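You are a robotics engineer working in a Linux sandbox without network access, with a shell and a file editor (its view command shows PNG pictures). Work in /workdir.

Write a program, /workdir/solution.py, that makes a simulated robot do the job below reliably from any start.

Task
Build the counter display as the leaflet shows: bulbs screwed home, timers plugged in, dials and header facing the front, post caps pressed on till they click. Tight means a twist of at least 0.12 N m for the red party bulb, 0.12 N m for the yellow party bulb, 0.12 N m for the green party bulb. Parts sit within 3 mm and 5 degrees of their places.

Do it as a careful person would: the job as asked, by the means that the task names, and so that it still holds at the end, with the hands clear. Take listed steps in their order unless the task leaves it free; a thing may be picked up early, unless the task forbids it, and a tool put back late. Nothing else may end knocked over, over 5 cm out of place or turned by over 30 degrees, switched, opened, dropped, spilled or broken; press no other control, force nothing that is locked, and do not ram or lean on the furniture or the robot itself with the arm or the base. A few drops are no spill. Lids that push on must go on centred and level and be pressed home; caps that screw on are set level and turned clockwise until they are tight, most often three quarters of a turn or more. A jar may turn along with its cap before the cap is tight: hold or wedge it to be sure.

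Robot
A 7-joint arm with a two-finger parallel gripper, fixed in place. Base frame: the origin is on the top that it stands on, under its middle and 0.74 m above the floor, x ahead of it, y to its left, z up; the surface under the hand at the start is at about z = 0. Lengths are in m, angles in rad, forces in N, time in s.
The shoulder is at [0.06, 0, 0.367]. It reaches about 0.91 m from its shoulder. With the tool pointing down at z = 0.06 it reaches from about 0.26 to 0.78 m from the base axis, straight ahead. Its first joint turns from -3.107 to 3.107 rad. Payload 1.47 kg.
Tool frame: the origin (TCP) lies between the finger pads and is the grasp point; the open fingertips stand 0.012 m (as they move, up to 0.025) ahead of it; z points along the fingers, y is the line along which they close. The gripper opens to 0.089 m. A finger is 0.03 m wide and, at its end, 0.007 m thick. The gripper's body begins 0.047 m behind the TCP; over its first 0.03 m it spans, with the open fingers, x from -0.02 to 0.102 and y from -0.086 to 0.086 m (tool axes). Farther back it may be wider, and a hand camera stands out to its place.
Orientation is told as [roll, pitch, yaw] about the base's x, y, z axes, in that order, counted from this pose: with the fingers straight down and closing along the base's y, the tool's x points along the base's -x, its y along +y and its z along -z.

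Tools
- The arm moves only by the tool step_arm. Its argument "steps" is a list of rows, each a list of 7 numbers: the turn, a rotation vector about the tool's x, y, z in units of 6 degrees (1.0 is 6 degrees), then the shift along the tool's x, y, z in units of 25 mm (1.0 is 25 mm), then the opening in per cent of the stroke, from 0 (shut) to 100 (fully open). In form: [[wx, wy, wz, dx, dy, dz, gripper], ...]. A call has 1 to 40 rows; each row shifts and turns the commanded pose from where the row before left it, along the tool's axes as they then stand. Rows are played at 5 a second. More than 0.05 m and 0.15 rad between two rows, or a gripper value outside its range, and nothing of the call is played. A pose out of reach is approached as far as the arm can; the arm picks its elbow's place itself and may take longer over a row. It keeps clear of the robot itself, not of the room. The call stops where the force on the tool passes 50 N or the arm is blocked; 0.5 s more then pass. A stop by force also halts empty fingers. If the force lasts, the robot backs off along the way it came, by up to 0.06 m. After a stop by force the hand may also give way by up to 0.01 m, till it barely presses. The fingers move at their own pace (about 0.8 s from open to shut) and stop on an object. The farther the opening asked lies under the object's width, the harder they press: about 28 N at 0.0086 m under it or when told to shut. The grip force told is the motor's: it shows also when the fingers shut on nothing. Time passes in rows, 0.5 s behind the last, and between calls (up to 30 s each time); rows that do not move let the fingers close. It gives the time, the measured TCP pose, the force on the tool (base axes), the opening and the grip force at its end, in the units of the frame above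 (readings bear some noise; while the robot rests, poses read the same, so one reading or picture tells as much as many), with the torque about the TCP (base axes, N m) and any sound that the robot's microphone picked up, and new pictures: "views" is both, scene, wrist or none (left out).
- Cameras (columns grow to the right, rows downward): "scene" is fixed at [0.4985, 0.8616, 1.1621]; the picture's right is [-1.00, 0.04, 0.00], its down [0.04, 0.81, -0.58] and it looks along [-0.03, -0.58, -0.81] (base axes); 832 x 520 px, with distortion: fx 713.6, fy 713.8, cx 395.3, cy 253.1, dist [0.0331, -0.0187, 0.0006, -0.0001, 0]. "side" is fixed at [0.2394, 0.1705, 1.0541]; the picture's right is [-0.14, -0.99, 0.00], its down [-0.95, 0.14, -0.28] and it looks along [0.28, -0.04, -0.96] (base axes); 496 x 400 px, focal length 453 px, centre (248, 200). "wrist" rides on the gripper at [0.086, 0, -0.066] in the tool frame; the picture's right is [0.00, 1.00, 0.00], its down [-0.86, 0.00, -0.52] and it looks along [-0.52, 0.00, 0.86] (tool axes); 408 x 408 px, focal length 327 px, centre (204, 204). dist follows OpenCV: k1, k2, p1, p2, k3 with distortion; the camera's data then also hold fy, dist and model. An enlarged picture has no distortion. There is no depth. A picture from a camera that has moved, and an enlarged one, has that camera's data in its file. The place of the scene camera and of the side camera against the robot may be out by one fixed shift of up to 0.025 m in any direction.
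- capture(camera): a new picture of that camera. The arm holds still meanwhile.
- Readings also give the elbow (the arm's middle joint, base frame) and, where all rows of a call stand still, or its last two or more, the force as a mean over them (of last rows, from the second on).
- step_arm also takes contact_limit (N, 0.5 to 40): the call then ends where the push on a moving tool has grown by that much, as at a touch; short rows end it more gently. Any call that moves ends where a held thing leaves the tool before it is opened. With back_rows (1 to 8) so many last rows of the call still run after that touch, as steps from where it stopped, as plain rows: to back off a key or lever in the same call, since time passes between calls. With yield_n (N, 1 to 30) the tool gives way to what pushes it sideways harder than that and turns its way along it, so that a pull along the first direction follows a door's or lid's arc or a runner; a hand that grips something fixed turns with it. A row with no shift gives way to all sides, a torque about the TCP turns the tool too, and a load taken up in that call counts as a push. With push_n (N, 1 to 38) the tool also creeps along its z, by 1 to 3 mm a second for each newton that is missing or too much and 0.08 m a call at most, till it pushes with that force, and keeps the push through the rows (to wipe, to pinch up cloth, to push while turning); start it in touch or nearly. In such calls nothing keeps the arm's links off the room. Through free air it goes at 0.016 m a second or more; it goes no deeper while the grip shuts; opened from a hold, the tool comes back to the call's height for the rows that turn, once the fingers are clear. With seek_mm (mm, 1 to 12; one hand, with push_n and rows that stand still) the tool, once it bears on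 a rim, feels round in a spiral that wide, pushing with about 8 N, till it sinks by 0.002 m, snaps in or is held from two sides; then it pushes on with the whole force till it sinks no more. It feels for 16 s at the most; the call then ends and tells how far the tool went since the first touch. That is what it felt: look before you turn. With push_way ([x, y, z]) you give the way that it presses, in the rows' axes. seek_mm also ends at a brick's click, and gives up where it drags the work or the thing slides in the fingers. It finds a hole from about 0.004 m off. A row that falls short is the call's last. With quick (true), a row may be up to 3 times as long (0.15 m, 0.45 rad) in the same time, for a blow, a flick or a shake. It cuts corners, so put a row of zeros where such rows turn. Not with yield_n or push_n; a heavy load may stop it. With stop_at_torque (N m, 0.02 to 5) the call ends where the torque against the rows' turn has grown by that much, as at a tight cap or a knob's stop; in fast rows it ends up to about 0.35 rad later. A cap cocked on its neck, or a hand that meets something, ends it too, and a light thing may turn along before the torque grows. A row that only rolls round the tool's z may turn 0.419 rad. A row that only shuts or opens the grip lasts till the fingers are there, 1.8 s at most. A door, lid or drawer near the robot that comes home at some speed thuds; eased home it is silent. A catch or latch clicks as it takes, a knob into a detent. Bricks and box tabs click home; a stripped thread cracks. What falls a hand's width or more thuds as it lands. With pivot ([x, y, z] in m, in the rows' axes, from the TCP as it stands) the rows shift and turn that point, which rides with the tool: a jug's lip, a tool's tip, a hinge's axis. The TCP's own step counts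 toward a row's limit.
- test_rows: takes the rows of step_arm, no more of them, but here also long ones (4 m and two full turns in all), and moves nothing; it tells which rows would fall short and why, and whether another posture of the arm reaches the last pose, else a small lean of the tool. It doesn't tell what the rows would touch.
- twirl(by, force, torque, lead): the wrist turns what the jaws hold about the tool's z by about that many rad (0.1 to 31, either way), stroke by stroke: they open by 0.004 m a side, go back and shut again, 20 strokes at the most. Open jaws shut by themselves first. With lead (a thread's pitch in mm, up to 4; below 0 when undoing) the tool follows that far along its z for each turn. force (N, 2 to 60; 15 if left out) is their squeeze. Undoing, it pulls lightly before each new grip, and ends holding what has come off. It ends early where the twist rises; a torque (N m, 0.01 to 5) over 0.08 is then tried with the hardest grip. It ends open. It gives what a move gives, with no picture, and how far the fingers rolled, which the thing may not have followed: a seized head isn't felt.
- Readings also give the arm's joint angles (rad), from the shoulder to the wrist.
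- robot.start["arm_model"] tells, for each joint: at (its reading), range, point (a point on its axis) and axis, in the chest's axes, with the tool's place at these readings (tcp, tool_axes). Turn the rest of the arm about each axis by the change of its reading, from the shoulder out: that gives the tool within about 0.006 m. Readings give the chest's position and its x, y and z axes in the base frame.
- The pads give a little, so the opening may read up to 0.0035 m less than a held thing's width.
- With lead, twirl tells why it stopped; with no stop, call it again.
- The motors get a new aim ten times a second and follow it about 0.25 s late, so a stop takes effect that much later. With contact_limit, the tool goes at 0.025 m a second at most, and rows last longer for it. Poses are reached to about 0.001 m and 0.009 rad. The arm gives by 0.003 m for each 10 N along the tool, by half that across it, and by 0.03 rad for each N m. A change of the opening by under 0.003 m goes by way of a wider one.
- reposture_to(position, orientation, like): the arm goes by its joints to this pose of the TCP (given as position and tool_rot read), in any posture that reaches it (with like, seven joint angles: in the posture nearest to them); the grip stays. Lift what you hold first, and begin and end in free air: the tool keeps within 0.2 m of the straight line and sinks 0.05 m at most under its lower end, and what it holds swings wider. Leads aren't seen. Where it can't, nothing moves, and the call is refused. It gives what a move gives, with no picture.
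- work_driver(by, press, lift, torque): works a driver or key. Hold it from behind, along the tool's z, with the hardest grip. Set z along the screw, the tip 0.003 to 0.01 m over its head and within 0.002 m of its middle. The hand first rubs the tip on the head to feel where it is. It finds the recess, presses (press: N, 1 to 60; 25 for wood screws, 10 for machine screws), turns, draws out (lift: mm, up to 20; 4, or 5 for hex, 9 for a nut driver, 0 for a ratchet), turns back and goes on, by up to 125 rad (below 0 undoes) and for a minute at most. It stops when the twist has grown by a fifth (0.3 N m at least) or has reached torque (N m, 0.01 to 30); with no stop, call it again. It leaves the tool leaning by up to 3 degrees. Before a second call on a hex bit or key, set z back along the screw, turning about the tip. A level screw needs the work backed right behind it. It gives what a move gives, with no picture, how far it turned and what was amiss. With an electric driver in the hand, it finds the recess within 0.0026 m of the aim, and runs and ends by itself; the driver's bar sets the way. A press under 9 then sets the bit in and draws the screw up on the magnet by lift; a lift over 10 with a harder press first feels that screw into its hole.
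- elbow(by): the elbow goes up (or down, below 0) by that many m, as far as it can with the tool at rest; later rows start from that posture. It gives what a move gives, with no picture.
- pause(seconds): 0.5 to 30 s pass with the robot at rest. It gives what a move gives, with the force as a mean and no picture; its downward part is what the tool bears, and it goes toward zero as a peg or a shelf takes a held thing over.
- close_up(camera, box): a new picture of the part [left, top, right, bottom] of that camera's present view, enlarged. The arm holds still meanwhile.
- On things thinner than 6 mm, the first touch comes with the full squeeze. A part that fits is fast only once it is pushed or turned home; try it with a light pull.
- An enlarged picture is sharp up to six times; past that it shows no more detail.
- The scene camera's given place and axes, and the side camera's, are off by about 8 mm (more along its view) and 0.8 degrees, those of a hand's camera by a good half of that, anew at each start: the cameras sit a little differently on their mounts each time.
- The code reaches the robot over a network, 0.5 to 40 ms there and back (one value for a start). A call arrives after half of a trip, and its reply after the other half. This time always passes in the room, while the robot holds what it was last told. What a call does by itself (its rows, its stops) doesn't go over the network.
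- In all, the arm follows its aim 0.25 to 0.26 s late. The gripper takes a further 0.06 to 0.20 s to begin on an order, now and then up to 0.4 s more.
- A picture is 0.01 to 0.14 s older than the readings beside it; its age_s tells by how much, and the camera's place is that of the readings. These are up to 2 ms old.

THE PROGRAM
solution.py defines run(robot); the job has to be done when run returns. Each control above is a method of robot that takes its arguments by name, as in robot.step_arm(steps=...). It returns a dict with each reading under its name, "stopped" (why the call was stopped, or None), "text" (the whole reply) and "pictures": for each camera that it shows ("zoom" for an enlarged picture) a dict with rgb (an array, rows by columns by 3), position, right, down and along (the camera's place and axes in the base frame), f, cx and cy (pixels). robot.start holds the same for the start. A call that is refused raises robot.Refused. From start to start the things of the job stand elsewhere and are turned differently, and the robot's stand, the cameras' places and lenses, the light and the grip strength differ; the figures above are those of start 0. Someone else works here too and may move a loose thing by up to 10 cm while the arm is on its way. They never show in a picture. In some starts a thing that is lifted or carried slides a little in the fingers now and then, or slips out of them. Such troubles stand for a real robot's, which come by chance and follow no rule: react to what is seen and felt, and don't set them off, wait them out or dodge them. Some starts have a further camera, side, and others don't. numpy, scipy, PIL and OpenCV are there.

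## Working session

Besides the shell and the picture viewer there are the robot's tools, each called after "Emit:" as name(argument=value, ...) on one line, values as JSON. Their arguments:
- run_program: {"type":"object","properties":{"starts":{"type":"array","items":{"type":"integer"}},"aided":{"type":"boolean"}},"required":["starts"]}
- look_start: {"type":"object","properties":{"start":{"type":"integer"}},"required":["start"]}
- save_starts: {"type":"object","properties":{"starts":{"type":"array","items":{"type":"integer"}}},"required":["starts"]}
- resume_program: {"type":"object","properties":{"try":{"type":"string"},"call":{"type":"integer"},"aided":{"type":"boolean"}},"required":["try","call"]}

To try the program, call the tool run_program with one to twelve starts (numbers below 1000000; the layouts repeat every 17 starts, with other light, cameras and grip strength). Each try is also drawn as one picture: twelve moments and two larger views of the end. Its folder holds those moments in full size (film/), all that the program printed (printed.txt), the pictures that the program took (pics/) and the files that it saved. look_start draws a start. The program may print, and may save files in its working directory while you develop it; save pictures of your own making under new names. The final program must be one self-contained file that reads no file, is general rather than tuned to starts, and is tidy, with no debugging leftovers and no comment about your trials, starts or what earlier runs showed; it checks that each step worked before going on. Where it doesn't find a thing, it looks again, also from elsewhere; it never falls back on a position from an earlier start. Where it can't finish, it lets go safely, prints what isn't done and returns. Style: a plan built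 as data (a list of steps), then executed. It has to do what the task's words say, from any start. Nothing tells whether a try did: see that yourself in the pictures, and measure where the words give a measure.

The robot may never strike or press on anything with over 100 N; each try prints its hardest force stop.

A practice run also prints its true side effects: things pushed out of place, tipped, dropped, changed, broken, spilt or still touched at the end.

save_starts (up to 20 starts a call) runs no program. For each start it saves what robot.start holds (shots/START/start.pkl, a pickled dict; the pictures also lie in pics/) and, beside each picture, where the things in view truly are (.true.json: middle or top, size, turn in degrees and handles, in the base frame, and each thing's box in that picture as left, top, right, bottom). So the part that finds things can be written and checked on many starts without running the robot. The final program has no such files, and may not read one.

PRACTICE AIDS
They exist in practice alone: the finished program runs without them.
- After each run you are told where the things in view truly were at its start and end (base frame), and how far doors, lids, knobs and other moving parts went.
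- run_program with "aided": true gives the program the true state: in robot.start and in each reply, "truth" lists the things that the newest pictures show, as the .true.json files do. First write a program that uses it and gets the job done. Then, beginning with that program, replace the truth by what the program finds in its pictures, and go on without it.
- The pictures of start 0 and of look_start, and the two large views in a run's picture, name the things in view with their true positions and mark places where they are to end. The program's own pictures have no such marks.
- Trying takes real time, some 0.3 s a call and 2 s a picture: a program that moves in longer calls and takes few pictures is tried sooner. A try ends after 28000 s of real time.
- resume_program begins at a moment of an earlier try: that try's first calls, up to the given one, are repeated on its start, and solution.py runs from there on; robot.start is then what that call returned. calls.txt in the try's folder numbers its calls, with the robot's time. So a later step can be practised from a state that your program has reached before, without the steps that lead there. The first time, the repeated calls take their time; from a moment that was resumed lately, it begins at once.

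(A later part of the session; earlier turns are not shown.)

```bash
cd /workdir && cat dev/src/80_build.py dev/src/90_main.py
```

```text
# ---------------------------------------------------------------- handling the parts

@dataclass
class Step:
    """Which kind of part goes where, and the methods that start it in its seat and bring it home.

    `mouth` is its pose in the kit frame as it enters its seat.
    """
    title: str
    kind: Kind
    mouth: np.ndarray
    start: str
    finish: str
    part: Part = None
    state: str = 'open'

    def goal(self, kit):
        return raised(kit @ self.mouth, -self.kind.sunk)


class Builder:
    HOVER, LIFT = 0.06, 0.04

    def __init__(self, robot):
        self.arm = Arm(robot)
        self.cell = Cell(self.arm)
        self.eyes = Eyes(self.cell)
        self.grip = self.taken_from = None
        self.misses = []

    def perform(self, step):
        """Carries out a step, trying again when something goes wrong; True once it is seen to be done."""
        for _ in range(7):
            try:
                if step.state == 'open':
                    if not self.cell.held:
                        self.fetch(step)
                    getattr(self, step.start)(step)
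                if step.state == 'started':
                    getattr(self, step.finish)(step)
                self.confirm(step)
                return True
            except Trouble as trouble:
                print(f'{step.title}: {trouble}')
                if isinstance(trouble, Lost):
                    self.release().seen = False
        return False

    def confirm(self, step):
        """Looks whether the part is home.  If not, it is due for another push, or for a new start."""
        part, goal = step.part, step.goal(self.cell.kit)
        part.fitted = self.eyes.inspect(part, goal)
        if part.fitted:
            step.state = 'done'
            return
        if not part.seen:
            self.eyes.refind_plinth()
            self.eyes.search(part)
        x, y, z = apply(inv(step.goal(self.cell.kit)), part.pose[:3, 3])
        in_seat = np.hypot(x, y) < 0.004 and z < step.kind.sunk
        step.state = 'started' if in_seat and (step.state != 'pressed' or step.kind.clicks) else 'open'
        raise Trouble('it does not sit in its place')

    def look_over(self, plan):
        """Checks the whole display once more; gives the steps that have come undone."""
        cell, undone = self.cell, []
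        cell.open_to(STROKE)
        views = [self.eyes.look_at(apply(cell.kit, (0, 0, 0.1)), 0.4, azimuth(cell.kit[:, 0]) + side, 35 * DEG, margin=0.04)
                 for side in (-30 * DEG, -150 * DEG)]
        for step in plan:
            if not self.eyes.shows_home(step.part, step.goal(cell.kit), views):
                try:
                    self.confirm(step)
                except Trouble:
                    undone.append(step)
        return undone

    def stand_back(self):
        """Lays down what is still in the hand, and takes the hand away from the display."""
        if self.cell.held:
            self.set_down(self.taken_from)
        if self.cell.kit is not None:
            self.eyes.look_at(apply(self.cell.kit, 0.1 * Z), 0.4, margin=0.06)

    # ------------------------------------------------------------ picking up

    def rate_grips(self, part, grips, places, taking=False):
        """What each grip costs on each short way of the part (n, m, 4, 4), at whose first pose the hand comes or goes."""
        costs = np.zeros((len(grips), len(places)))
        openings = np.array([(grip.opening if taking else grip.width + 0.009, grip.width) for grip in grips])
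        tools = np.array([grip.on(places) if taking else places @ grip.tool for grip in grips])
        for opening, width in np.unique(openings, axis=0):
            rows = (openings == (opening, width)).all(1)
            paths = tools[rows].reshape(-1, *places.shape[1:])
            paths = np.concatenate([paths[:, :1] @ pose(-self.HOVER * Z), paths], axis=1)
            balls = np.vstack([hand_balls(opening), finger_balls(width)[:8]])
            costs[rows] = self.cell.rate(paths, balls, self.cell.blocks(part)).reshape(-1, len(places))
        for miss in self.misses:
            costs += norm(tools[:, :, 0, :3] - miss[:3], axis=2) @ (0.1, 0, 0.1, 1) < 0.02
        leans = tilt_of(tools[:, :, 0] @ DOWN)
        return costs + 0.5 * leans + leans ** 2

    def seatings(self, step, part, grips):
        """The ways to seat a part (its pose at the mouth, its leading corner, its way from the seat out), and their costs."""
        kind, ways = step.kind, []
        for turn, corner in itertools.product(turns(2) if kind.reversible else kind.alike, kind.corners):
            mouth = self.cell.kit @ step.mouth @ turn
            ways.append((mouth, corner, [raised(mouth, -kind.depth), mouth @ kind.entering(corner, 0, -0.005),
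                                         mouth @ kind.entering(corner, 0, kind.outlook)]))
        costs = self.rate_grips(part, grips, np.array([way[2] for way in ways]))
        costs[:, len(kind.corners):] += 3 * kind.reversible
        return ways, costs

    def takings(self, part):
        """The ways to take a part up: the cost, its pose, and the grip."""
        poses = part.pose @ np.array(part.kind.alike)
        costs = self.rate_grips(part, part.kind.grips, np.stack([poses, raised(poses, self.LIFT)], axis=1), True)
        return [(row.min() + grip.cost, poses[row.argmin()], grip)
                for row, grip in zip(costs, part.kind.grips) if np.isfinite(row.min())]

    def direct_moves(self, step, part, takings):
        """Moves that lead straight to the seat: the cost, the part, its pose, the grip, and its pose at the end."""
        ways, costs = self.seatings(step, part, [grip for *_, grip in takings])
        return [(cost + row.min(), part, T, grip, ways[row.argmin()][2][0]) for (cost, T, grip), row in zip(takings, costs)]

    def stopovers(self, step, part, takings):
        """Moves that lay the part down in the open, and nearer to upright if that can be done."""
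        kind, pairs, moves = step.kind, [], []
        for (cost, T, grip), (stage, rest), turn in itertools.product(takings, kind.rests, kind.alike):
            lean = tilt_of(rest @ turn @ grip.tool @ DOWN)
            if lean < 62 * DEG and stage in kind.steady:
                pairs.append((cost + 6 * stage, lean, T, grip, rest @ turn))
        spots = np.array([pose(spot) @ turn for spot in self.cell.free_spots(part) for turn in turns(12)])
        for cost, _, T, grip, rest in sorted(pairs, key=lambda pair: pair[0] + pair[1])[:12]:
            row = self.rate_grips(part, [grip], np.stack([spots @ rest, raised(spots @ rest, self.LIFT)], axis=1))[0]
            moves.append((cost + row.min(), part, T, grip, spots[row.argmin()] @ rest))
        return moves

    def choose(self, step):
        """The part to take next, the grip, and where to lay it down first if it cannot be seated like that."""
        parts = [part for part in self.cell.parts if part.kind is step.kind and not part.fitted]
        for part in parts:
            if not part.seen:
                self.eyes.search(part)
        if not any(part.seen for part in parts):
            raise Trouble('it is nowhere to be seen')
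        takings = {part: self.takings(part) for part in parts if part.seen}
        for plan_moves in [self.direct_moves] + [self.stopovers] * bool(step.kind.steady):
            moves = [move for part, ways in takings.items() if ways for move in plan_moves(step, part, ways)]
            for cost, part, T, grip, end in sorted(moves, key=lambda move: move[0])[:8]:
                if np.isfinite(cost) and self.arm.can_reach(grip.on(T)) and self.arm.can_reach(end @ grip.tool):
                    part.pose = T
                    return part, grip, end if plan_moves == self.stopovers else None
        self.eyes.review(parts[0].place)
        raise Trouble('there is no way to take hold of it')

    def fetch(self, step):
        """Picks a part up in a grip that will do for its seat."""
        cell, eyes = self.cell, self.eyes
        for _ in range(8):
            part, grip, stopover = self.choose(step)
            planned = part.pose
            cell.open_to(grip.opening)
            cell.travel(grip.on(planned) @ pose(-self.HOVER * Z))
            view = eyes.view()
            if not eyes.track(part, view):
                eyes.search(part, view)
            elif is_near(grip.on(planned), grip.on(part.pose), 0.006, 0.12):
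                step.part = part
                self.take(part, grip)
                if stopover is None:
                    return
                self.set_down(stopover)
        raise Trouble('it does not keep still')

    def take(self, part, grip):
        arm, target = self.arm, grip.on(part.pose)
        complaint = 'the hand met something on its way to the part'
        if arm.move(target @ pose(-0.05 * Z), target, pace=0.005, contact_limit=4):
            hold = pose(apply(inv(arm.tool), target[:3, 3]) * (1, 0, 1)) @ inv(grip.tool)
            arm.set_opening(0.0)
            complaint = 'the fingers did not close on the part'
            if 0.55 * grip.width < arm.gap < grip.width + 0.003:
                self.grip, self.taken_from, arm.width = grip, part.pose, grip.width
                self.cell.carry(part, hold)
                if arm.move(raised(arm.tool, self.LIFT), pace=0.005, contact_limit=20):
                    return
                complaint = 'the part is stuck'
                self.release()
            arm.set_opening(grip.opening)
        self.misses.append(target)
        arm.glide(target @ pose(-self.HOVER * Z), pace=0.01)
        self.eyes.review(part.place)
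        raise Trouble(complaint)

    # ------------------------------------------------------------ putting down

    def put(self, *poses, **options):
        """Moves the held part through poses; True if nothing stopped it."""
        return self.arm.move(*(T @ inv(self.cell.hold) for T in poses), **options)

    def sunk(self, mouth):
        return mouth[2, 3] - (self.arm.tool @ self.cell.hold)[2, 3]

    def release(self):
        """Notes that the hand is empty, and gives the part that it held."""
        part, self.arm.width = self.cell.held, 0.0
        part.pose = self.arm.tool @ self.cell.hold
        self.cell.carry(None, None)
        return part

    def let_go(self):
        self.release()
        self.arm.set_opening(self.grip.width + 0.009)
        self.withdraw()

    def withdraw(self):
        arm = self.arm
        goal = arm.tool @ pose(-0.055 * Z)
        arm.glide(goal, pace=0.015)
        if apart(arm.tool, goal)[0] > 0.004:
            arm.glide(goal, pace=0.015)

    def set_down(self, T):
        """Lowers the held part to a pose till it touches, and lets go."""
        self.cell.travel(raised(T, self.LIFT) @ inv(self.cell.hold))
        self.put(raised(T, 0.01), pace=0.005, contact_limit=4)
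        self.put(raised(T, -0.01), pace=0.002, contact_limit=3)
        self.let_go()

    # ------------------------------------------------------------ starting a part in its seat

    def line_up(self, step):
        """Brings the held part over its seat and looks at both; gives its pose at the mouth and the leading corner."""
        cell, eyes = self.cell, self.eyes
        for _ in range(4):
            hold, kit = cell.hold, cell.kit
            ways, costs = self.seatings(step, cell.held, [Grip(inv(hold), self.grip.width, 0, 0)])
            if not np.isfinite(costs.min()):
                break
            mouth, corner, way = ways[costs.argmin()]
            cell.travel(way[-1] @ inv(hold))
            view = eyes.view()
            if self.grip.width > 0.01:
                eyes.check_hold(view, self.grip.rolls)
            if not eyes.check_plinth(view):
                eyes.refind_plinth()
            elif is_near(hold, cell.hold, 0.008, 0.06):
                return cell.kit @ inv(kit) @ mouth, corner
        self.set_down(self.taken_from)
        raise Trouble('it lies badly in the hand')

    def push_in(self, step, mouth):
        """Pushes the part down as far as it goes with the force that suits it."""
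        arm, kind = self.arm, step.kind
        if kind.depth - self.sunk(mouth) > 0.015:
            arm.move(raised(arm.tool, self.sunk(mouth) - kind.depth + 0.005), pace=0.005, contact_limit=kind.push)
        for _ in range(3):
            arm.move(raised(arm.tool, self.sunk(mouth) - kind.depth - 0.012), pace=0.002, contact_limit=kind.push)
            if self.sunk(mouth) > kind.depth - (0.008 if kind.clicks else 0.002):
                break

    def lower_in(self, step):
        """Lowers the held part into the mouth of its seat, feeling for it if need be, and pushes it in."""
        arm, kind = self.arm, step.kind
        mouth, _ = self.line_up(step)
        along, arm.clicked = unit(np.cross(arm.tool[:3, 1], Z)), False
        for x, y in ((0, 0), (1, 0), (-1, 0), (0, 1), (0, -1), (2, 0), (-2, 0)):
            aim = pose(0.0018 * (x * along + y * np.cross(Z, along))) @ mouth
            self.put(raised(aim, 0.007), pace=0.008)
            self.put(raised(aim, -kind.probe), pace=0.0015, contact_limit=max(4, kind.push / 2))
            if self.sunk(mouth) > 0.6 * kind.probe:
                self.push_in(step, mouth)
                step.state = 'home' if (arm.clicked if kind.clicks else kind.depth == kind.sunk) else 'started'
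                return self.let_go()
            self.put(raised(arm.tool @ self.cell.hold, 0.007))
        self.put(raised(mouth, kind.outlook))
        self.set_down(self.taken_from)
        raise Trouble('it does not find its seat')

    def slide_in(self, step):
        """Hooks one lower corner of a card into its groove, brings it up to the groove's end, levels it and lowers it."""
        arm, kind = self.arm, step.kind
        mouth, corner = self.line_up(step)

        def hang(inset, height, slope=1.0, **options):
            return self.put(pose(aside * mouth[:3, 1]) @ mouth @ kind.entering(corner, inset, height, slope), **options)

        def corner_place():
            x, _, z = apply(inv(mouth) @ arm.tool @ self.cell.hold, corner * kind.HALF * X)
            return kind.HALF - corner * x, z

        height = -kind.HOOK
        for aside in (0, 0.001, -0.001, 0):
            hang(0.004, 0.008, pace=0.008)
            if hang(0.004, height, pace=0.0015, contact_limit=3.5):
                break
        else:
            height = corner_place()[1] + 0.004
            hang(0.004, height)
        stops = [np.inf]
        while len(stops) < 5 and not hang(-0.007, height, pace=0.0007, contact_limit=1 + len(stops) / 2):
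            stops.append(corner_place()[0])
            if abs(stops[-1]) < 0.0012 or abs(stops[-1] - stops[-2]) < 0.0007:
                hang(stops[-1] + 0.0007, height, 0, turn=kind.SLOPE / 10, contact_limit=4)
                hang(stops[-1] + 0.0007, max(-0.02, 0.003 - kind.depth), 0, pace=0.002, contact_limit=4)
                if self.sunk(mouth) > 0.003:
                    self.push_in(step, mouth)
                break
        if self.sunk(mouth) > 0.65 * kind.depth:
            step.state = 'home'
            return self.let_go()
        arm.glide(raised(arm.tool, max(self.sunk(mouth), 0) + 0.03), pace=0.008)
        self.set_down(self.taken_from)
        raise Trouble('it does not find its groove')

    # ------------------------------------------------------------ bringing a part home

    def press_home(self, step):
        """Presses on the middle of the part's top with the tips of the shut fingers."""
        arm, cell, kind = self.arm, self.cell, step.kind
        cell.open_to(0.0)
        top = apply(step.goal(np.eye(4)), kind.top)
        leans = [spin(axis, lean) for axis in (X, Y) for lean in both_ways(0, 12, 24, 36)]
        tools = np.array([cell.kit @ hand_pose(top, side) @ lean @ pose(-tip_reach(0) * Z)
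                          for side in (0, np.pi) for lean in leans])
        costs = cell.rate(np.stack([raised(tools, 0.04), tools], axis=1), hand_balls(0), cell.blocks(step.part), -0.002)
        tool = tools[np.argmin(costs + 3 * tilt_of(tools @ DOWN))]
        above = raised(tool, 0.025 + step.part.pose[2, 3] - step.goal(cell.kit)[2, 3])
        cell.travel(above)
        arm.move(raised(tool, -0.01), pace=0.003, contact_limit=4)
        arm.move(raised(tool, -0.02), pace=0.001, contact_limit=kind.press - 6)
        step.state, step.part.pose = 'pressed', step.goal(cell.kit)
        arm.glide(raised(above, 0.02), pace=0.015)
        cell.open_to(0.06)

    def screw_home(self, step):
        """Turns a bulb clockwise, stroke by stroke, till it is tight; the camera keeps away from the robot."""
        arm, cell, kind = self.arm, self.cell, step.kind
        swing, wide, firm, twist = 1.5, 2 * kind.RADIUS + 0.012, 2 * kind.RADIUS - 0.0045, 0.2
        globe = apply(raised(step.goal(cell.kit), 0.006), kind.anchor)
        tool = hand_pose(globe, azimuth(globe - arm.chain.shoulder) + swing)
        cell.open_to(wide)
        cell.travel(raised(tool, self.HOVER))
        arm.picture()
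        if not arm.move(tool, pace=0.005, contact_limit=4):
            self.withdraw()
            return
        for _ in range(12):
            arm.opening = firm
            nudge_in = [[0, 0, 0, 0, 0, 0.0007 / 0.025, arm.per_cent()]]
            tight = not arm.play(arm.still() + nudge_in + arm.roll(2 * swing, 0.2), stop_at_torque=twist)
            tight = tight and not arm.play(arm.roll(0.5, 0.04), stop_at_torque=twist)
            arm.set_opening(wide)
            if tight:
                step.state, step.part.pose = 'home', step.goal(cell.kit)
                return self.withdraw()
            back = wrap(azimuth(tool[:, 0]) - azimuth(arm.tool[:, 0]) - swing) + swing
            arm.play(arm.roll(-back, 0.4))
            arm.glide(tool)
        self.withdraw()
        raise Trouble('it does not get tight')


# ---------------------------------------------------------------- the job

BULBS = {'red': Bulb(RED), 'yellow': Bulb(YELLOW), 'green': Bulb(GREEN)}
TICKETS = {'red': Ticket(RED), 'yellow': Ticket(YELLOW), 'green': Ticket(GREEN)}
TIMER, POST, HEADER, CAP = Timer(), Post(), Header(BLUE), Cap(ORANGE)
SIDES = ('left', 'right')
POST_TOP = PLINTH_TOP + Post.LENGTH

# The places that the kit board has for its parts; they only tell where to look first.
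HOMES = ([(BULBS[colour], pose((0.245, y, BOARD_TOP))) for colour, y in zip(BULBS, (0.16, -0.02, 0.07))]
         + [(TIMER, pose((0.36, y, BOARD_TOP + 0.003))) for y in (0.015, 0.145)]
         + [(TICKETS[colour], pose((-0.245, y, BOARD_TOP))) for colour, y in zip(TICKETS, (0.115, 0.185, 0.045))]
         + [(POST, pose((-0.325, y, BOARD_TOP))) for y in (0.03, 0.13)]
         + [(HEADER, pose((-0.395, 0.09, BOARD_TOP), np.pi / 2 * Z))]
         + [(CAP, pose((x, -0.045, BOARD_TOP))) for x in (-0.31, -0.24)])


def make_plan():
    """The leaflet's steps in their order."""
    return ([Step(f'screw in the {colour} bulb', BULBS[colour], pose(top), 'lower_in', 'screw_home')
             for colour, top in zip(BULBS, LAMPS)]
            + [Step(f'plug in the {side} timer', TIMER, pose(top), 'lower_in', 'press_home')
               for side, top in zip(SIDES, OUTLETS)]
            + [Step(f'slot in the {colour} ticket', TICKETS[colour], pose(top), 'slide_in', 'press_home')
               for colour, top in zip(TICKETS, SLOTS)]
            + [Step(f'stand up the {side} post', POST, pose(top) @ turn, 'lower_in', 'press_home')
               for side, top, turn in zip(SIDES, SLEEVES, turns(2))]
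            + [Step('slide in the header', HEADER, pose((0, SLEEVES[0][1], POST_TOP)), 'slide_in', 'press_home')]
            + [Step(f'press on the {side} cap', CAP, pose((*top[:2], POST_TOP)), 'lower_in', 'press_home')
               for side, top in zip(SIDES, SLEEVES)])


def build(builder, plan):
    builder.eyes.survey(HOMES)
    if all(builder.perform(step) for step in plan):
        for step in builder.look_over(plan):
            builder.perform(step)


def run(robot):
    plan, builder = make_plan(), Builder(robot)
    for stage in (lambda: build(builder, plan), builder.stand_back):
        try:
            stage()
        except (Trouble, robot.Refused) as trouble:
            print(f'Stopped: {trouble}')
    left = [step.title for step in plan if step.state != 'done']
    print('Not done: ' + '; '.join(left) if left else 'The display is built.')
```

```bash
cd /workdir && cat dev/aid.py dev/exp_slot.py dev/ed.py dev/brief.py dev/show.py dev/t_clutter.py dev/dump.py dev/util.py dev/build.sh; ls dev runs
```

```text
import pickle,time,traceback
np.set_printoptions(suppress=True,precision=1,linewidth=170)
LAY=[(.4428,.0809,-135),(.4074,.0452,-135),(.256,.12,-90),(.256,.32,-90),(.256,-.18,-90),(.256,.02,-90)]
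NAMES={**{k:c+' party bulb' for c,k in BULBS.items()},**{k:c+' price ticket' for c,k in TICKETS.items()},TIMER:'dial timer',POST:'grooved post',HEADER:'header board',CAP:'post cap'}
MID={Bulb:.0392,Timer:.028,Ticket:.018,Post:.0885,Header:.065,Cap:.009}
MAXCALLS,MAXREAL=650,2000
class Runaway(Exception): pass
def ticket_no(tag):
    import os
    for i in range(99):
        try: os.mkdir('/tmp/var_%s_%d'%(tag,i));return i
        except FileExistsError: pass
class Spy:
    """Logs what truly happens."""
    def __init__(self,robot):
        self._r=robot;self.start=robot.start;self.Refused=robot.Refused;self.n=0;self.things=[dict(t) for t in robot.start.get('truth',[])];self.rel=None;self.time=0;self.builder=None;self.t0=time.time();self.pics=0
    def __getattr__(self,name):
        f=getattr(self._r,name)
        def call(**kw):
            if self.n>MAXCALLS or time.time()-self.t0>MAXREAL: raise Runaway()
            self.n+=1;self.pics+=name in('capture','close_up')
            try: r=f(**kw)
            except self.Refused as e: print('  ~refused',self.n,name,str(e)[:200]);raise
            self.watch(name,r);return r
        return call
    def kit(self,p): 
        K=self.builder.cell.board;return (1000*apply(inv(K),p)).round() if K is not None else p
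    def watch(self,name,r):
        self.time=r.get('time',self.time)
        if r.get('heard'): print('  ~heard',self.n,name,r['heard'])
        if r.get('stopped') and 'as much as was asked' not in r['stopped'] and 'torque asked' not in r['stopped']: print('  ~stopped',self.n,name,r['stopped'][:150])
        if 'truth' not in r: return
        cell=self.builder.cell;arm=cell.arm
        tool=pose(r['position'], Rotation.from_euler('xyz', r['tool_rot']).as_rotvec()) @ DOWN if 'position' in r else arm.tool
        held=cell.held;used=set()
        if held is None: self.rel=None
        for t in r['truth']:
            same=[(norm(np.subtract(o['centre'],t['centre'])),i) for i,o in enumerate(self.things) if o['name']==t['name'] and i not in used]
            rel=apply(inv(tool),t['centre'])
            inhand=held is not None and NAMES[held.kind]==t['name'] and norm(rel-apply(cell.hold,MID[type(held.kind)]*Z))<0.035
            if inhand and self.rel is not None: i=self.rel[0]
            else:
                same=[x for x in same if self.rel is None or x[1]!=self.rel[0]] or same
                if not same or (min(same)[0]>0.03 and len([o for o in self.things if o['name']==t['name']])<sum(NAMES[k]==t['name'] for k,_ in HOMES)): self.things.append(dict(t));used.add(len(self.things)-1);continue
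                i=min(same)[1]
            used.add(i);o=self.things[i];d=norm(np.subtract(o['centre'],t['centre']))
            if inhand:
                if self.rel is None: self.rel=(i,rel)
                if norm(rel-self.rel[1])>0.0025: print('  ~slide',self.n,name,t['name'],(1000*(rel-self.rel[1])).round(1),'tilt',t['tilt']);self.rel=(i,rel)
            elif (d>0.0045 or abs(t['tilt']-o['tilt'])>3) and name!='twirl': print('  ~moved',self.n,name,'t=%.0f'%self.time,t['name'],self.kit(o['centre']),'->',self.kit(t['centre']),'yaw',o['yaw'],t['yaw'],'tilt',t['tilt'],'tcp',self.kit(tool[:3,3]))
            self.things[i]=dict(t)
    def off(self,part,goal):
        c=apply(goal,MID[type(part.kind)]*Z);t=min([t for t in self.things if t['name']==NAMES[part.kind]],key=lambda t:norm(c-t['centre']));return 1000*self.builder.cell.kit[:3,:3].T@(t['centre']-c)
    def err(self,part):
        c=apply(part.pose,MID[type(part.kind)]*Z);ts=[t for t in self.things if t['name']==NAMES[part.kind]]
        if not ts: return ''
        t=min(ts,key=lambda t:norm(c-t['centre']));yaw=np.arctan2(part.pose[1,0],part.pose[0,0])
        per=2*np.pi/len(part.kind.alike);dy=(yaw-t['yaw']*DEG+per/2)%per-per/2
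        return 'err %s yaw %s tilt %.1f/%d'%(1000*self.builder.cell.kit[:3,:3].T@(c-t['centre']),'-' if isinstance(part.kind,Bulb) else round(dy/DEG),tilt_of(part.pose)/DEG,t['tilt'])
def wrap_method(cls,name,after):
    f=getattr(cls,name)
    def g(self,*a,**k):
        r=f(self,*a,**k);after(self,r,*a);return r
    setattr(cls,name,g)
SPY=None;LAST={};DUMP=[]
_fit=fit
def fit(*a,**k):
    LAST['fit']=r=_fit(*a,**k);return r
_View=View.__init__
def _vi(self,picture,*a):
    _View(self,picture,*a);self.n=SPY.n if SPY else 0;self.picture=picture
View.__init__=_vi
def dump(tag,eyes,views,part):
    cell=eyes.cell;ix=lambda p:None if p is None else cell.parts.index(p)
    pickle.dump(dict(tag=tag,views=[(v.picture,v.fingers) for v in views],mount=eyes.mount,balance=eyes.balance,kit=cell.kit,board=cell.board,poses=[p.pose for p in cell.parts],fitted=[p.fitted for p in cell.parts],seen=[p.seen for p in cell.parts],part=ix(part),held=ix(cell.held),hold=cell.hold,tool=cell.arm.tool,gap=cell.arm.gap,truth=[dict(t) for t in SPY.things]),open('d%04d_%s%s.pkl'%(views[0].n,tag,'' if part is None else ix(part)),'wb'))
_track=Eyes.track
def track(self,part,view):
    dump('spot',self,[view],part);r=_track(self,part,view);q=settle([view],part.kind,part.pose,0)[1]
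    print(' spot',view.n,NAMES[part.kind],r,SPY.err(part),'sup %.2f n %d'%(q.support,q.count));return r
Eyes.track=track
_spot=Eyes.spot
def spot(self,part,view):
    t=time.process_time();r=_spot(self,part,view);print(' find',view.n,NAMES[part.kind],r,SPY.err(part),'cpu %.1f'%(time.process_time()-t));return r
Eyes.spot=spot
_study=Eyes.study
def study(self,part,guesses):
    n=SPY.n;r=_study(self,part,guesses);vs=[v for v in DUMP if v.n>n];dump('study',self,vs,part);q=settle(vs,part.kind,part.pose,0)[1]
    print(' study',SPY.n,NAMES[part.kind],r,SPY.err(part),'sup %.2f n %d'%(q.support,q.count));return r
Eyes.study=study
_view=Eyes.view
def view_(self,box=None):
    v=_view(self,box);DUMP.append(v);del DUMP[:-4];return v
Eyes.view=view_
_ch=Eyes.check_hold
def ch(self,r,*a):
    h=self.cell.hold;_ch(self,r,*a);cell=self.cell;h2=cell.hold;cell.hold=h;dump('hold',self,[v for v in DUMP if v.n>=r.n],cell.held);cell.hold=h2
    cell.held.pose=self.arm.tool@cell.hold
    print(' hold',r.n,'foot shift',1000*(cell.hold-h)[:3,3],'turn',turn_of(cell.hold@inv(h))/DEG,SPY.err(cell.held),'sup %.2f n %d'%(LAST['fit'].support,LAST['fit'].count));return r
Eyes.check_hold=ch
_cp=Eyes.check_plinth
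def cp(self,view):
    k=self.cell.kit;r=_cp(self,view);d=1000*(inv(k)@self.cell.kit)[:2,3]
    if norm(d)>0.5 or LAST['fit'].support<0.5: print('  plinth',d,'sup %.2f n %d'%(LAST['fit'].support,LAST['fit'].count))
    return r
Eyes.check_plinth=cp
wrap_method(Builder,'choose',lambda s,r,step:print(' choose',SPY.n,'lean %d seat %d roll %d w %d'%(round(tilt_of(r[1].on(r[0].pose)@DOWN)/DEG),round(tilt_of(r[1].tool@DOWN)/DEG),round(r[1].tip/DEG),1000*r[1].width),'' if r[2] is None else 'stopover %s tilt %d'%(SPY.kit(r[2][:3,3]),tilt_of(r[2])/DEG)))
wrap_method(Builder,'push_in',lambda s,r,step,mouth:print(' sunk',SPY.n,'%.1f of %.1f'%(1000*s.sunk(mouth),1000*step.kind.depth)))
_play=Arm.play
def play(self,rows,**k):
    r=_play(self,rows,**k)
    if 'stop_at_torque' in k: print(' stroke' if r else ' tight',SPY.n,'twist %.2f'%self.twist,'F',self.force,'gap %.1f'%(1000*self.gap),'q7 %.2f'%self.q[6],'tcp',1000*apply(inv(SPY.builder.cell.kit),self.tool[:3,3]),[t['centre'][2] for t in SPY.things if 'bulb' in t['name'] and norm(t['centre']-self.tool[:3,3])<.04])
    return r
Arm.play=play
_mis=misplacement
_insp=Eyes.inspect
def insp(self,part,goal):
    n=SPY.n;r=_insp(self,part,goal);vs=[v for v in DUMP if v.n>n];dump('confirm',self,vs,part);print(' confirm',SPY.n,r,'views',len(vs),'%.2f'%LAST.pop('mis',9),SPY.err(part),'true off',SPY.off(part,goal),'sup %.2f n %d'%(LAST['fit'].support,LAST['fit'].count));return r
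Eyes.inspect=insp
def misplacement(*a):
    LAST['mis']=r=_mis(*a);return r
_put=Builder.put
def put(self,*a,**k):
    r=_put(self,*a,**k)
    if not r: print('  touch',SPY.n,'foot',1000*apply(inv(self.cell.kit),(self.arm.tool@self.cell.hold)[:3,3]),'goal',1000*apply(inv(self.cell.kit),a[-1][:3,3]),'F',self.arm.force)
    return r
Builder.put=put
wrap_method(Eyes,'align',lambda s,r,views:len(views)==6 and print(' align',len(views),'sup %.2f n %d'%(r.support,r.count),'kit',1000*s.cell.kit[:2,3],'%.2f'%(np.arctan2(s.cell.kit[1,0],s.cell.kit[0,0])/DEG),'mount',1000*s.mount[:3,3],1000*turn_of(s.mount)))
def setup(robot):
    global SPY
    SPY=Spy(robot);SPY.builder=b=Builder(SPY);return b
_perform=Builder.perform
def perform(self,step):
    if ONLY and not any(w in step.title for w in ONLY): return True
    print('==',step.title,'call',SPY.n,'t=%.0f'%SPY.time)
    r=_perform(self,step)
    if not r and self.cell.held: self.set_down(self.taken_from)
    return True
Builder.perform=perform
def run(robot):
    builder=setup(robot);plan=make_plan();bad=[]
    try:
        builder.eyes.survey(HOMES)
        for step in plan: builder.perform(step)
        if all(s.state=='done' for s in plan):
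            print('== look over call',SPY.n)
            for step in builder.look_over(plan): builder.perform(step)
        builder.stand_back()
    except Exception as e: traceback.print_exc(file=__import__('sys').stdout,limit=-3);bad.append(repr(e))
    print(' '*2900+'NOT DONE',[s.title for s in plan if s.state!='done' and (not ONLY or any(w in s.title for w in ONLY))],bad,'calls',SPY.n,'real',round(time.time()-SPY.t0),'cpu',round(time.process_time()),'pics',SPY.pics)
ONLY=()
def run(robot):
    b=setup(robot);plan=make_plan();arm,cell=b.arm,b.cell
    b.eyes.survey(HOMES)
    step=plan[7];kind=step.kind
    kind.grips=[g for g in kind.grips if g.width>.01 and tilt_of(g.tool@DOWN)>.3]
    b.fetch(step);mouth,corner=b.line_up(step)
    def foot(T=None): return 1000*apply(inv(mouth),((arm.tool if T is None else T)@cell.hold)[:3,3])
    def ang(): return turn_of(inv(mouth)@arm.tool@cell.hold)/DEG
    def tr():
        t=[t for t in SPY.things if t['name']==NAMES[kind]][0];return 1000*apply(inv(mouth),t['centre'])-(0,0,18),t['yaw'],t['tilt']
    def both(tag):
        r=foot();F=mouth[:3,:3].T@arm.force;arm.picture();print(tag,'read',r,'pic',foot(),ang(),'true',*tr(),'F',F)
    last={}
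    _note=arm.note
    def note(r): last['r']=r;_note(r)
    arm.note=note
    np.set_printoptions(precision=2)
    for x,y in ((0,0),(0,0),(0,1),(0,0),(1,0),(-1,-1),(0,0)):
        b.put(mouth@pose((x/1000,y/1000,.008)),pace=.008);both('aim %d %d'%(x,y))
    def seek(x,y,n=6,mm=4):
        b.put(mouth@pose((x/1000,y/1000,.004)),pace=.004)
        free=b.put(mouth@pose((x/1000,y/1000,-.003)),pace=.001,contact_limit=1.5);print('try',x,y,'free',free,foot())
        t=SPY.time
        if not free:
            arm.play(arm.still(2),push_n=n,seek_mm=mm,push_way=(-arm.tool[2,:3]).tolist());print('   ',last['r']['text'][:330].replace('\n',' '),'dt %.1f'%(SPY.time-t))
        else: b.put(raised(arm.tool@cell.hold,-.004),pace=.001,contact_limit=4)
        both('  end')
    def out():
        arm.glide(raised(arm.tool,.015),pace=.003)
        return b.line_up(step)[0]
    seek(0,0)
    if foot()[2]<-4:
        T=raised(arm.tool@cell.hold,.002);b.put(T,pace=.001)
        for d in (X,-X,Y,-Y):
            b.put(T@pose(.004*d),pace=.0003,contact_limit=1.2);both('  wall %s'%d);b.put(T,pace=.001)
    for x,y in ((1.5,0),(0,1.5),(0,-1.5),(-2,-1),(1,-2),(2.5,2)):
        mouth=out();seek(x,y)
    mouth=out()
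    for x,y in ((0,0),(1.5,0),(-1.5,0)):
        def hang(inset,h,slope=1): return mouth@pose((x/1000,y/1000,0))@kind.entering(corner,inset,h,slope)
        b.put(hang(.004,.008),pace=.008);free=b.put(hang(.004,-.004),pace=.0015,contact_limit=3.5);print('corner',corner,x,y,free,foot())
        if free:
            way=(arm.tool[:3,:3].T@(corner*mouth[:3,0])).tolist()
            arm.play(arm.still(10),push_n=1.5,push_way=way);both('  pushed')
            c=apply(inv(mouth)@arm.tool@cell.hold,corner*kind.HALF*X);inset=kind.HALF-corner*c[0]+corner*x/1000
            r=b.put(hang(inset,-.004,0),turn=.025,push_n=1.5,push_way=way);both('  levelled %s'%r)
            b.put(raised(arm.tool@cell.hold,-.008),pace=.001,contact_limit=6);both('  down')
        mouth=out()
    print('calls',SPY.n,'real',time.time()-SPY.t0)
def sub(f,a,b,n=1):
    f={'0':'00_head','1':'10_kin','2':'20_arm','3':'30_vision','4':'40_kit','5':'50_parts','6':'60_cell','7':'70_eyes','8':'80_build','9':'90_main'}.get(f,f)
    f='/workdir/dev/aid.py' if f=='aid' else '/workdir/dev/src/%s.py'%f
    s=open(f).read(); assert a in s,(f,a); open(f,'w').write(s.replace(a,b,n))
def cut(f,a,b,new):
    """replace from a up to (not including) b"""
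    f={'0':'00_head','1':'10_kin','2':'20_arm','3':'30_vision','4':'40_kit','5':'50_parts','6':'60_cell','7':'70_eyes','8':'80_build','9':'90_main'}.get(f,f)
    f='/workdir/dev/aid.py' if f=='aid' else '/workdir/dev/src/%s.py'%f
    s=open(f).read(); i=s.index(a); j=s.index(b,i) if b else len(s); open(f,'w').write(s[:i]+new+s[j:])
"""compact view of a run's log: only what is out of the ordinary"""
import sys,re,glob
import numpy as np
def vec(l,key):
    m=re.search(key+r' \[([^\]]*)\]',l);return np.array(m.group(1).split(),float) if m else np.zeros(3)
for r in sys.argv[1:]:
  for d in sorted(glob.glob('/workdir/runs/%03d_start%s'%(int(r.split(':')[0]),(r+':*').split(':')[1]))):
    print('#####',d);head=None;began=False;pend=[]
    for l in open(d+'/printed.txt'):
        l=re.sub(r' +',' ',l.rstrip());s=l.strip()
        if not s: continue
        if s.startswith('=='): head=s;began=True;continue
        w=s.split()[0];show=True
        if w=='spot': show=(' False ' in s and began) or (' True ' in s and np.abs(vec(s,'err')).max()>(2 if began else 8))
        elif w=='hold': show=np.abs(vec(s,'err')).max()>1.5 or np.abs(vec(s,'shift')).max()>2.5 or np.abs(vec(s,'turn')).max()>3
        elif w=='confirm': show=' False ' in s or 'views 1' not in s or float(s.split()[5])>0.7 or np.abs(vec(s,'true off')).max()>1.5
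        elif w=='choose': show='stopover' in s
        elif w=='stroke': show=np.abs(vec(s,'F')).max()>6
        elif w=='tight': show=False
        elif w in('find','study'): show=' False ' in s or np.abs(vec(s,'err')).max()>(7 if w=='find' else 2)
        elif w=='sunk': a=s.split();show=abs(float(a[2])-float(a[4]))>(5 if a[4]=='19.0' else 2)
        elif w=='plinth': show=np.abs(vec(s,'plinth')).max()>1.3
        elif w=='~heard': show='snap' not in s
        elif w=='align': show=float(s.split()[3])<0.85
        elif w=='touch': show=not(head and ('ticket' in head or 'header' in head) and abs((vec(s,'foot')-vec(s,'goal'))[2])<0.9 and 2.5<abs((vec(s,'foot')-vec(s,'goal'))[0])<10)
        if show:
            if head: print(head);head=None
            print(l[:175])
"""show.py RUN_START:CALL[:IDX]... : tiles the views of dumps, with the believed outline"""
from dump import *
import os
if os.path.exists('/tmp/m.png'): os.remove('/tmp/m.png')
ims=[]
for a in sys.argv[1:]:
    r,s,n,*i=a.split(':')
    for f in sorted(glob.glob('/workdir/runs/%03d_start%s/d%04d_*%s.pkl'%(int(r),s,int(n),''.join(i))))[:1]:
        d,eyes,views,part=load(f);print(f[-28:])
        for v in views[:2 if 'hold' not in f else 1]: ims.append(draw(v,[(part.kind.outline,part.pose)] if part else []))
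tile(ims,min(4,len(ims)))
from dump import *
import os
if os.path.exists('/tmp/m.png'): os.remove('/tmp/m.png')
ims=[]
for a in sys.argv[1:]:
    r,s,n=a.split(':');f=sorted(glob.glob('/workdir/runs/%03d_start%s/d%04d_spot*.pkl'%(int(r),s,int(n))))[0]
    d,eyes,views,part=load(f);v=views[0];part.seen=False;t=time.time()
    m=eyes.clutter(v,part);im=draw(v,[]);im[...,0]=np.maximum(im[...,0],255*m);im[...,1]=im[...,1]*(1-m)
    for k,p in enumerate(peaks(v,part.kind,m)[:3]): cv2.circle(im,tuple(map(int,p)),12-3*k,(0,255,0),2)
    for fits in eyes.sightings(part,v):
        print(a,[('%.2f'%r.support,r.count,round(1000*norm(apply(T,MID[type(part.kind)]*Z)-truth(d,part,T)[0]['centre'])),round(tilt_of(T)/DEG)) for T,r in fits[:3]],'%.1fs'%(time.time()-t))
    ims.append(im)
tile(ims,4)
from util import *
class FakeArm: pass
def load(f):
    d=pickle.load(open(f,'rb'));cell=Cell.__new__(Cell);cell.kit,cell.board=d['kit'],d['board']
    cell.parts=[Part(k,T,se,fi) for (k,_),T,fi,se in zip(HOMES,d['poses'],d['fitted'],d.get('seen',[True]*13))]
    cell.held=None if d['held'] is None else cell.parts[d['held']];cell.hold=d['hold'];cell.arm=FakeArm();cell.arm.tool=d['tool'];cell.arm.gap=d['gap']
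    eyes=Eyes(cell);eyes.mount,eyes.balance=d['mount'],d['balance'];part=None if d['part'] is None else cell.parts[d['part']];views=[]
    for pic,fingers in d['views']:
        v=View(pic,eyes.mount,eyes.balance);v.fingers=fingers;views.append(eyes.focus(v,part))
    return d,eyes,views,part
NAMES={**{k:c+' party bulb' for c,k in BULBS.items()},**{k:c+' price ticket' for c,k in TICKETS.items()},TIMER:'dial timer',POST:'grooved post',HEADER:'header board',CAP:'post cap'}
MID={Bulb:.0392,Timer:.028,Ticket:.018,Post:.0885,Header:.065,Cap:.009}
def truth(d,part,T=None):
    T=part.pose if T is None else T;c=apply(T,MID[type(part.kind)]*Z)
    t=min([t for t in d['truth'] if t['name']==NAMES[part.kind]],key=lambda t:norm(c-t['centre']))
    return t,pose(t['centre'],t['yaw']*DEG*Z)@pose(-MID[type(part.kind)]*Z)
def err(d,part,T=None):
    T=part.pose if T is None else T;t,G=truth(d,part,T);c=apply(T,MID[type(part.kind)]*Z)
    return 'err(own) %s turn %s tilt/%d'%(1000*G[:3,:3].T@(c-t['centre']),turn_of(inv(G)@T)/DEG,t['tilt'])
import sys,pickle,time,json,glob; sys.path.insert(0,'/workdir')
from solution import *
from PIL import Image
np.set_printoptions(suppress=True,precision=2,linewidth=170)
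def draw(view,items,k=1,gamma=.7):
    im=cv2.resize((255*(view.rgb.clip(0,255)/255)**gamma).astype('uint8'),None,fx=k,fy=k,interpolation=cv2.INTER_CUBIC)
    for outline,T in items:
        E=outline(apply(inv(T),view.pose[:3,3]));P=apply(T,E[:,:3])
        for (x,y),v in zip(view.project(P),view.sees(P)):
            if abs(x)<5000 and abs(y)<5000: cv2.circle(im,(int(((x+.5)*k-.5)*16),int(((y+.5)*k-.5)*16)),14,(255,0,255) if v else (0,200,255),-1,cv2.LINE_AA,4)
    return im
def tile(ims,cols,out='/tmp/m.png'):
    h=max(i.shape[0] for i in ims);w=max(i.shape[1] for i in ims);M=np.zeros((h*((len(ims)+cols-1)//cols),w*cols,3),'uint8')
    for n,i in enumerate(ims): M[n//cols*h:n//cols*h+i.shape[0],n%cols*w:n%cols*w+i.shape[1]]=i
    Image.fromarray(M).save(out)
LAYOUT={**{s:(.4428,.0809,-135) for s in(0,1,5,8,9,16)},**{s:(.4074,.0452,-135) for s in(6,10,11)},**{s:(.256,.12,-90) for s in(2,4)},**{s:(.256,.32,-90) for s in(3,12,13,15)},7:(.256,-.18,-90),14:(.256,.02,-90)}
def true_kit(s):
    x,y,a=LAYOUT[s%17];return pose((x,y,0),a*DEG*Z)
#!/bin/bash
# build.sh [experiment.py]: concatenates the sources (and an experiment that overrides run) into solution.py
cd /workdir; cat dev/src/*.py $@ > solution.py; python3 -m pyflakes solution.py 2>/dev/null; python3 -c "import ast;ast.parse(open('solution.py').read())"
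dev:
aid.py
brief.py
build.sh
dump.py
e1.py
e2.py
e20.py
e3.py
e4.py
e5.py
e6.py
ed.py
exp_slot.py
kin0.py
lib0.py
mont.py
plan_test.py
plan_test2.py
shapefit.py
show.py
spots.py
src
src_v1
t_clutter.py
util.py
vis0.py

runs:
002_start8
003_start7
003_start8
004_start2
005_start9
006_start4
007_start4
008_start9
009_start4
010_start0
010_start14
010_start3
010_start7
011_start14
012_start13
013_start9
014_start9
015_start9
016_start9
017_start14
017_start2
017_start3
017_start7
019_start14
019_start2
020_start13
020_start14
020_start2
020_start3
021_start14
021_start2
```

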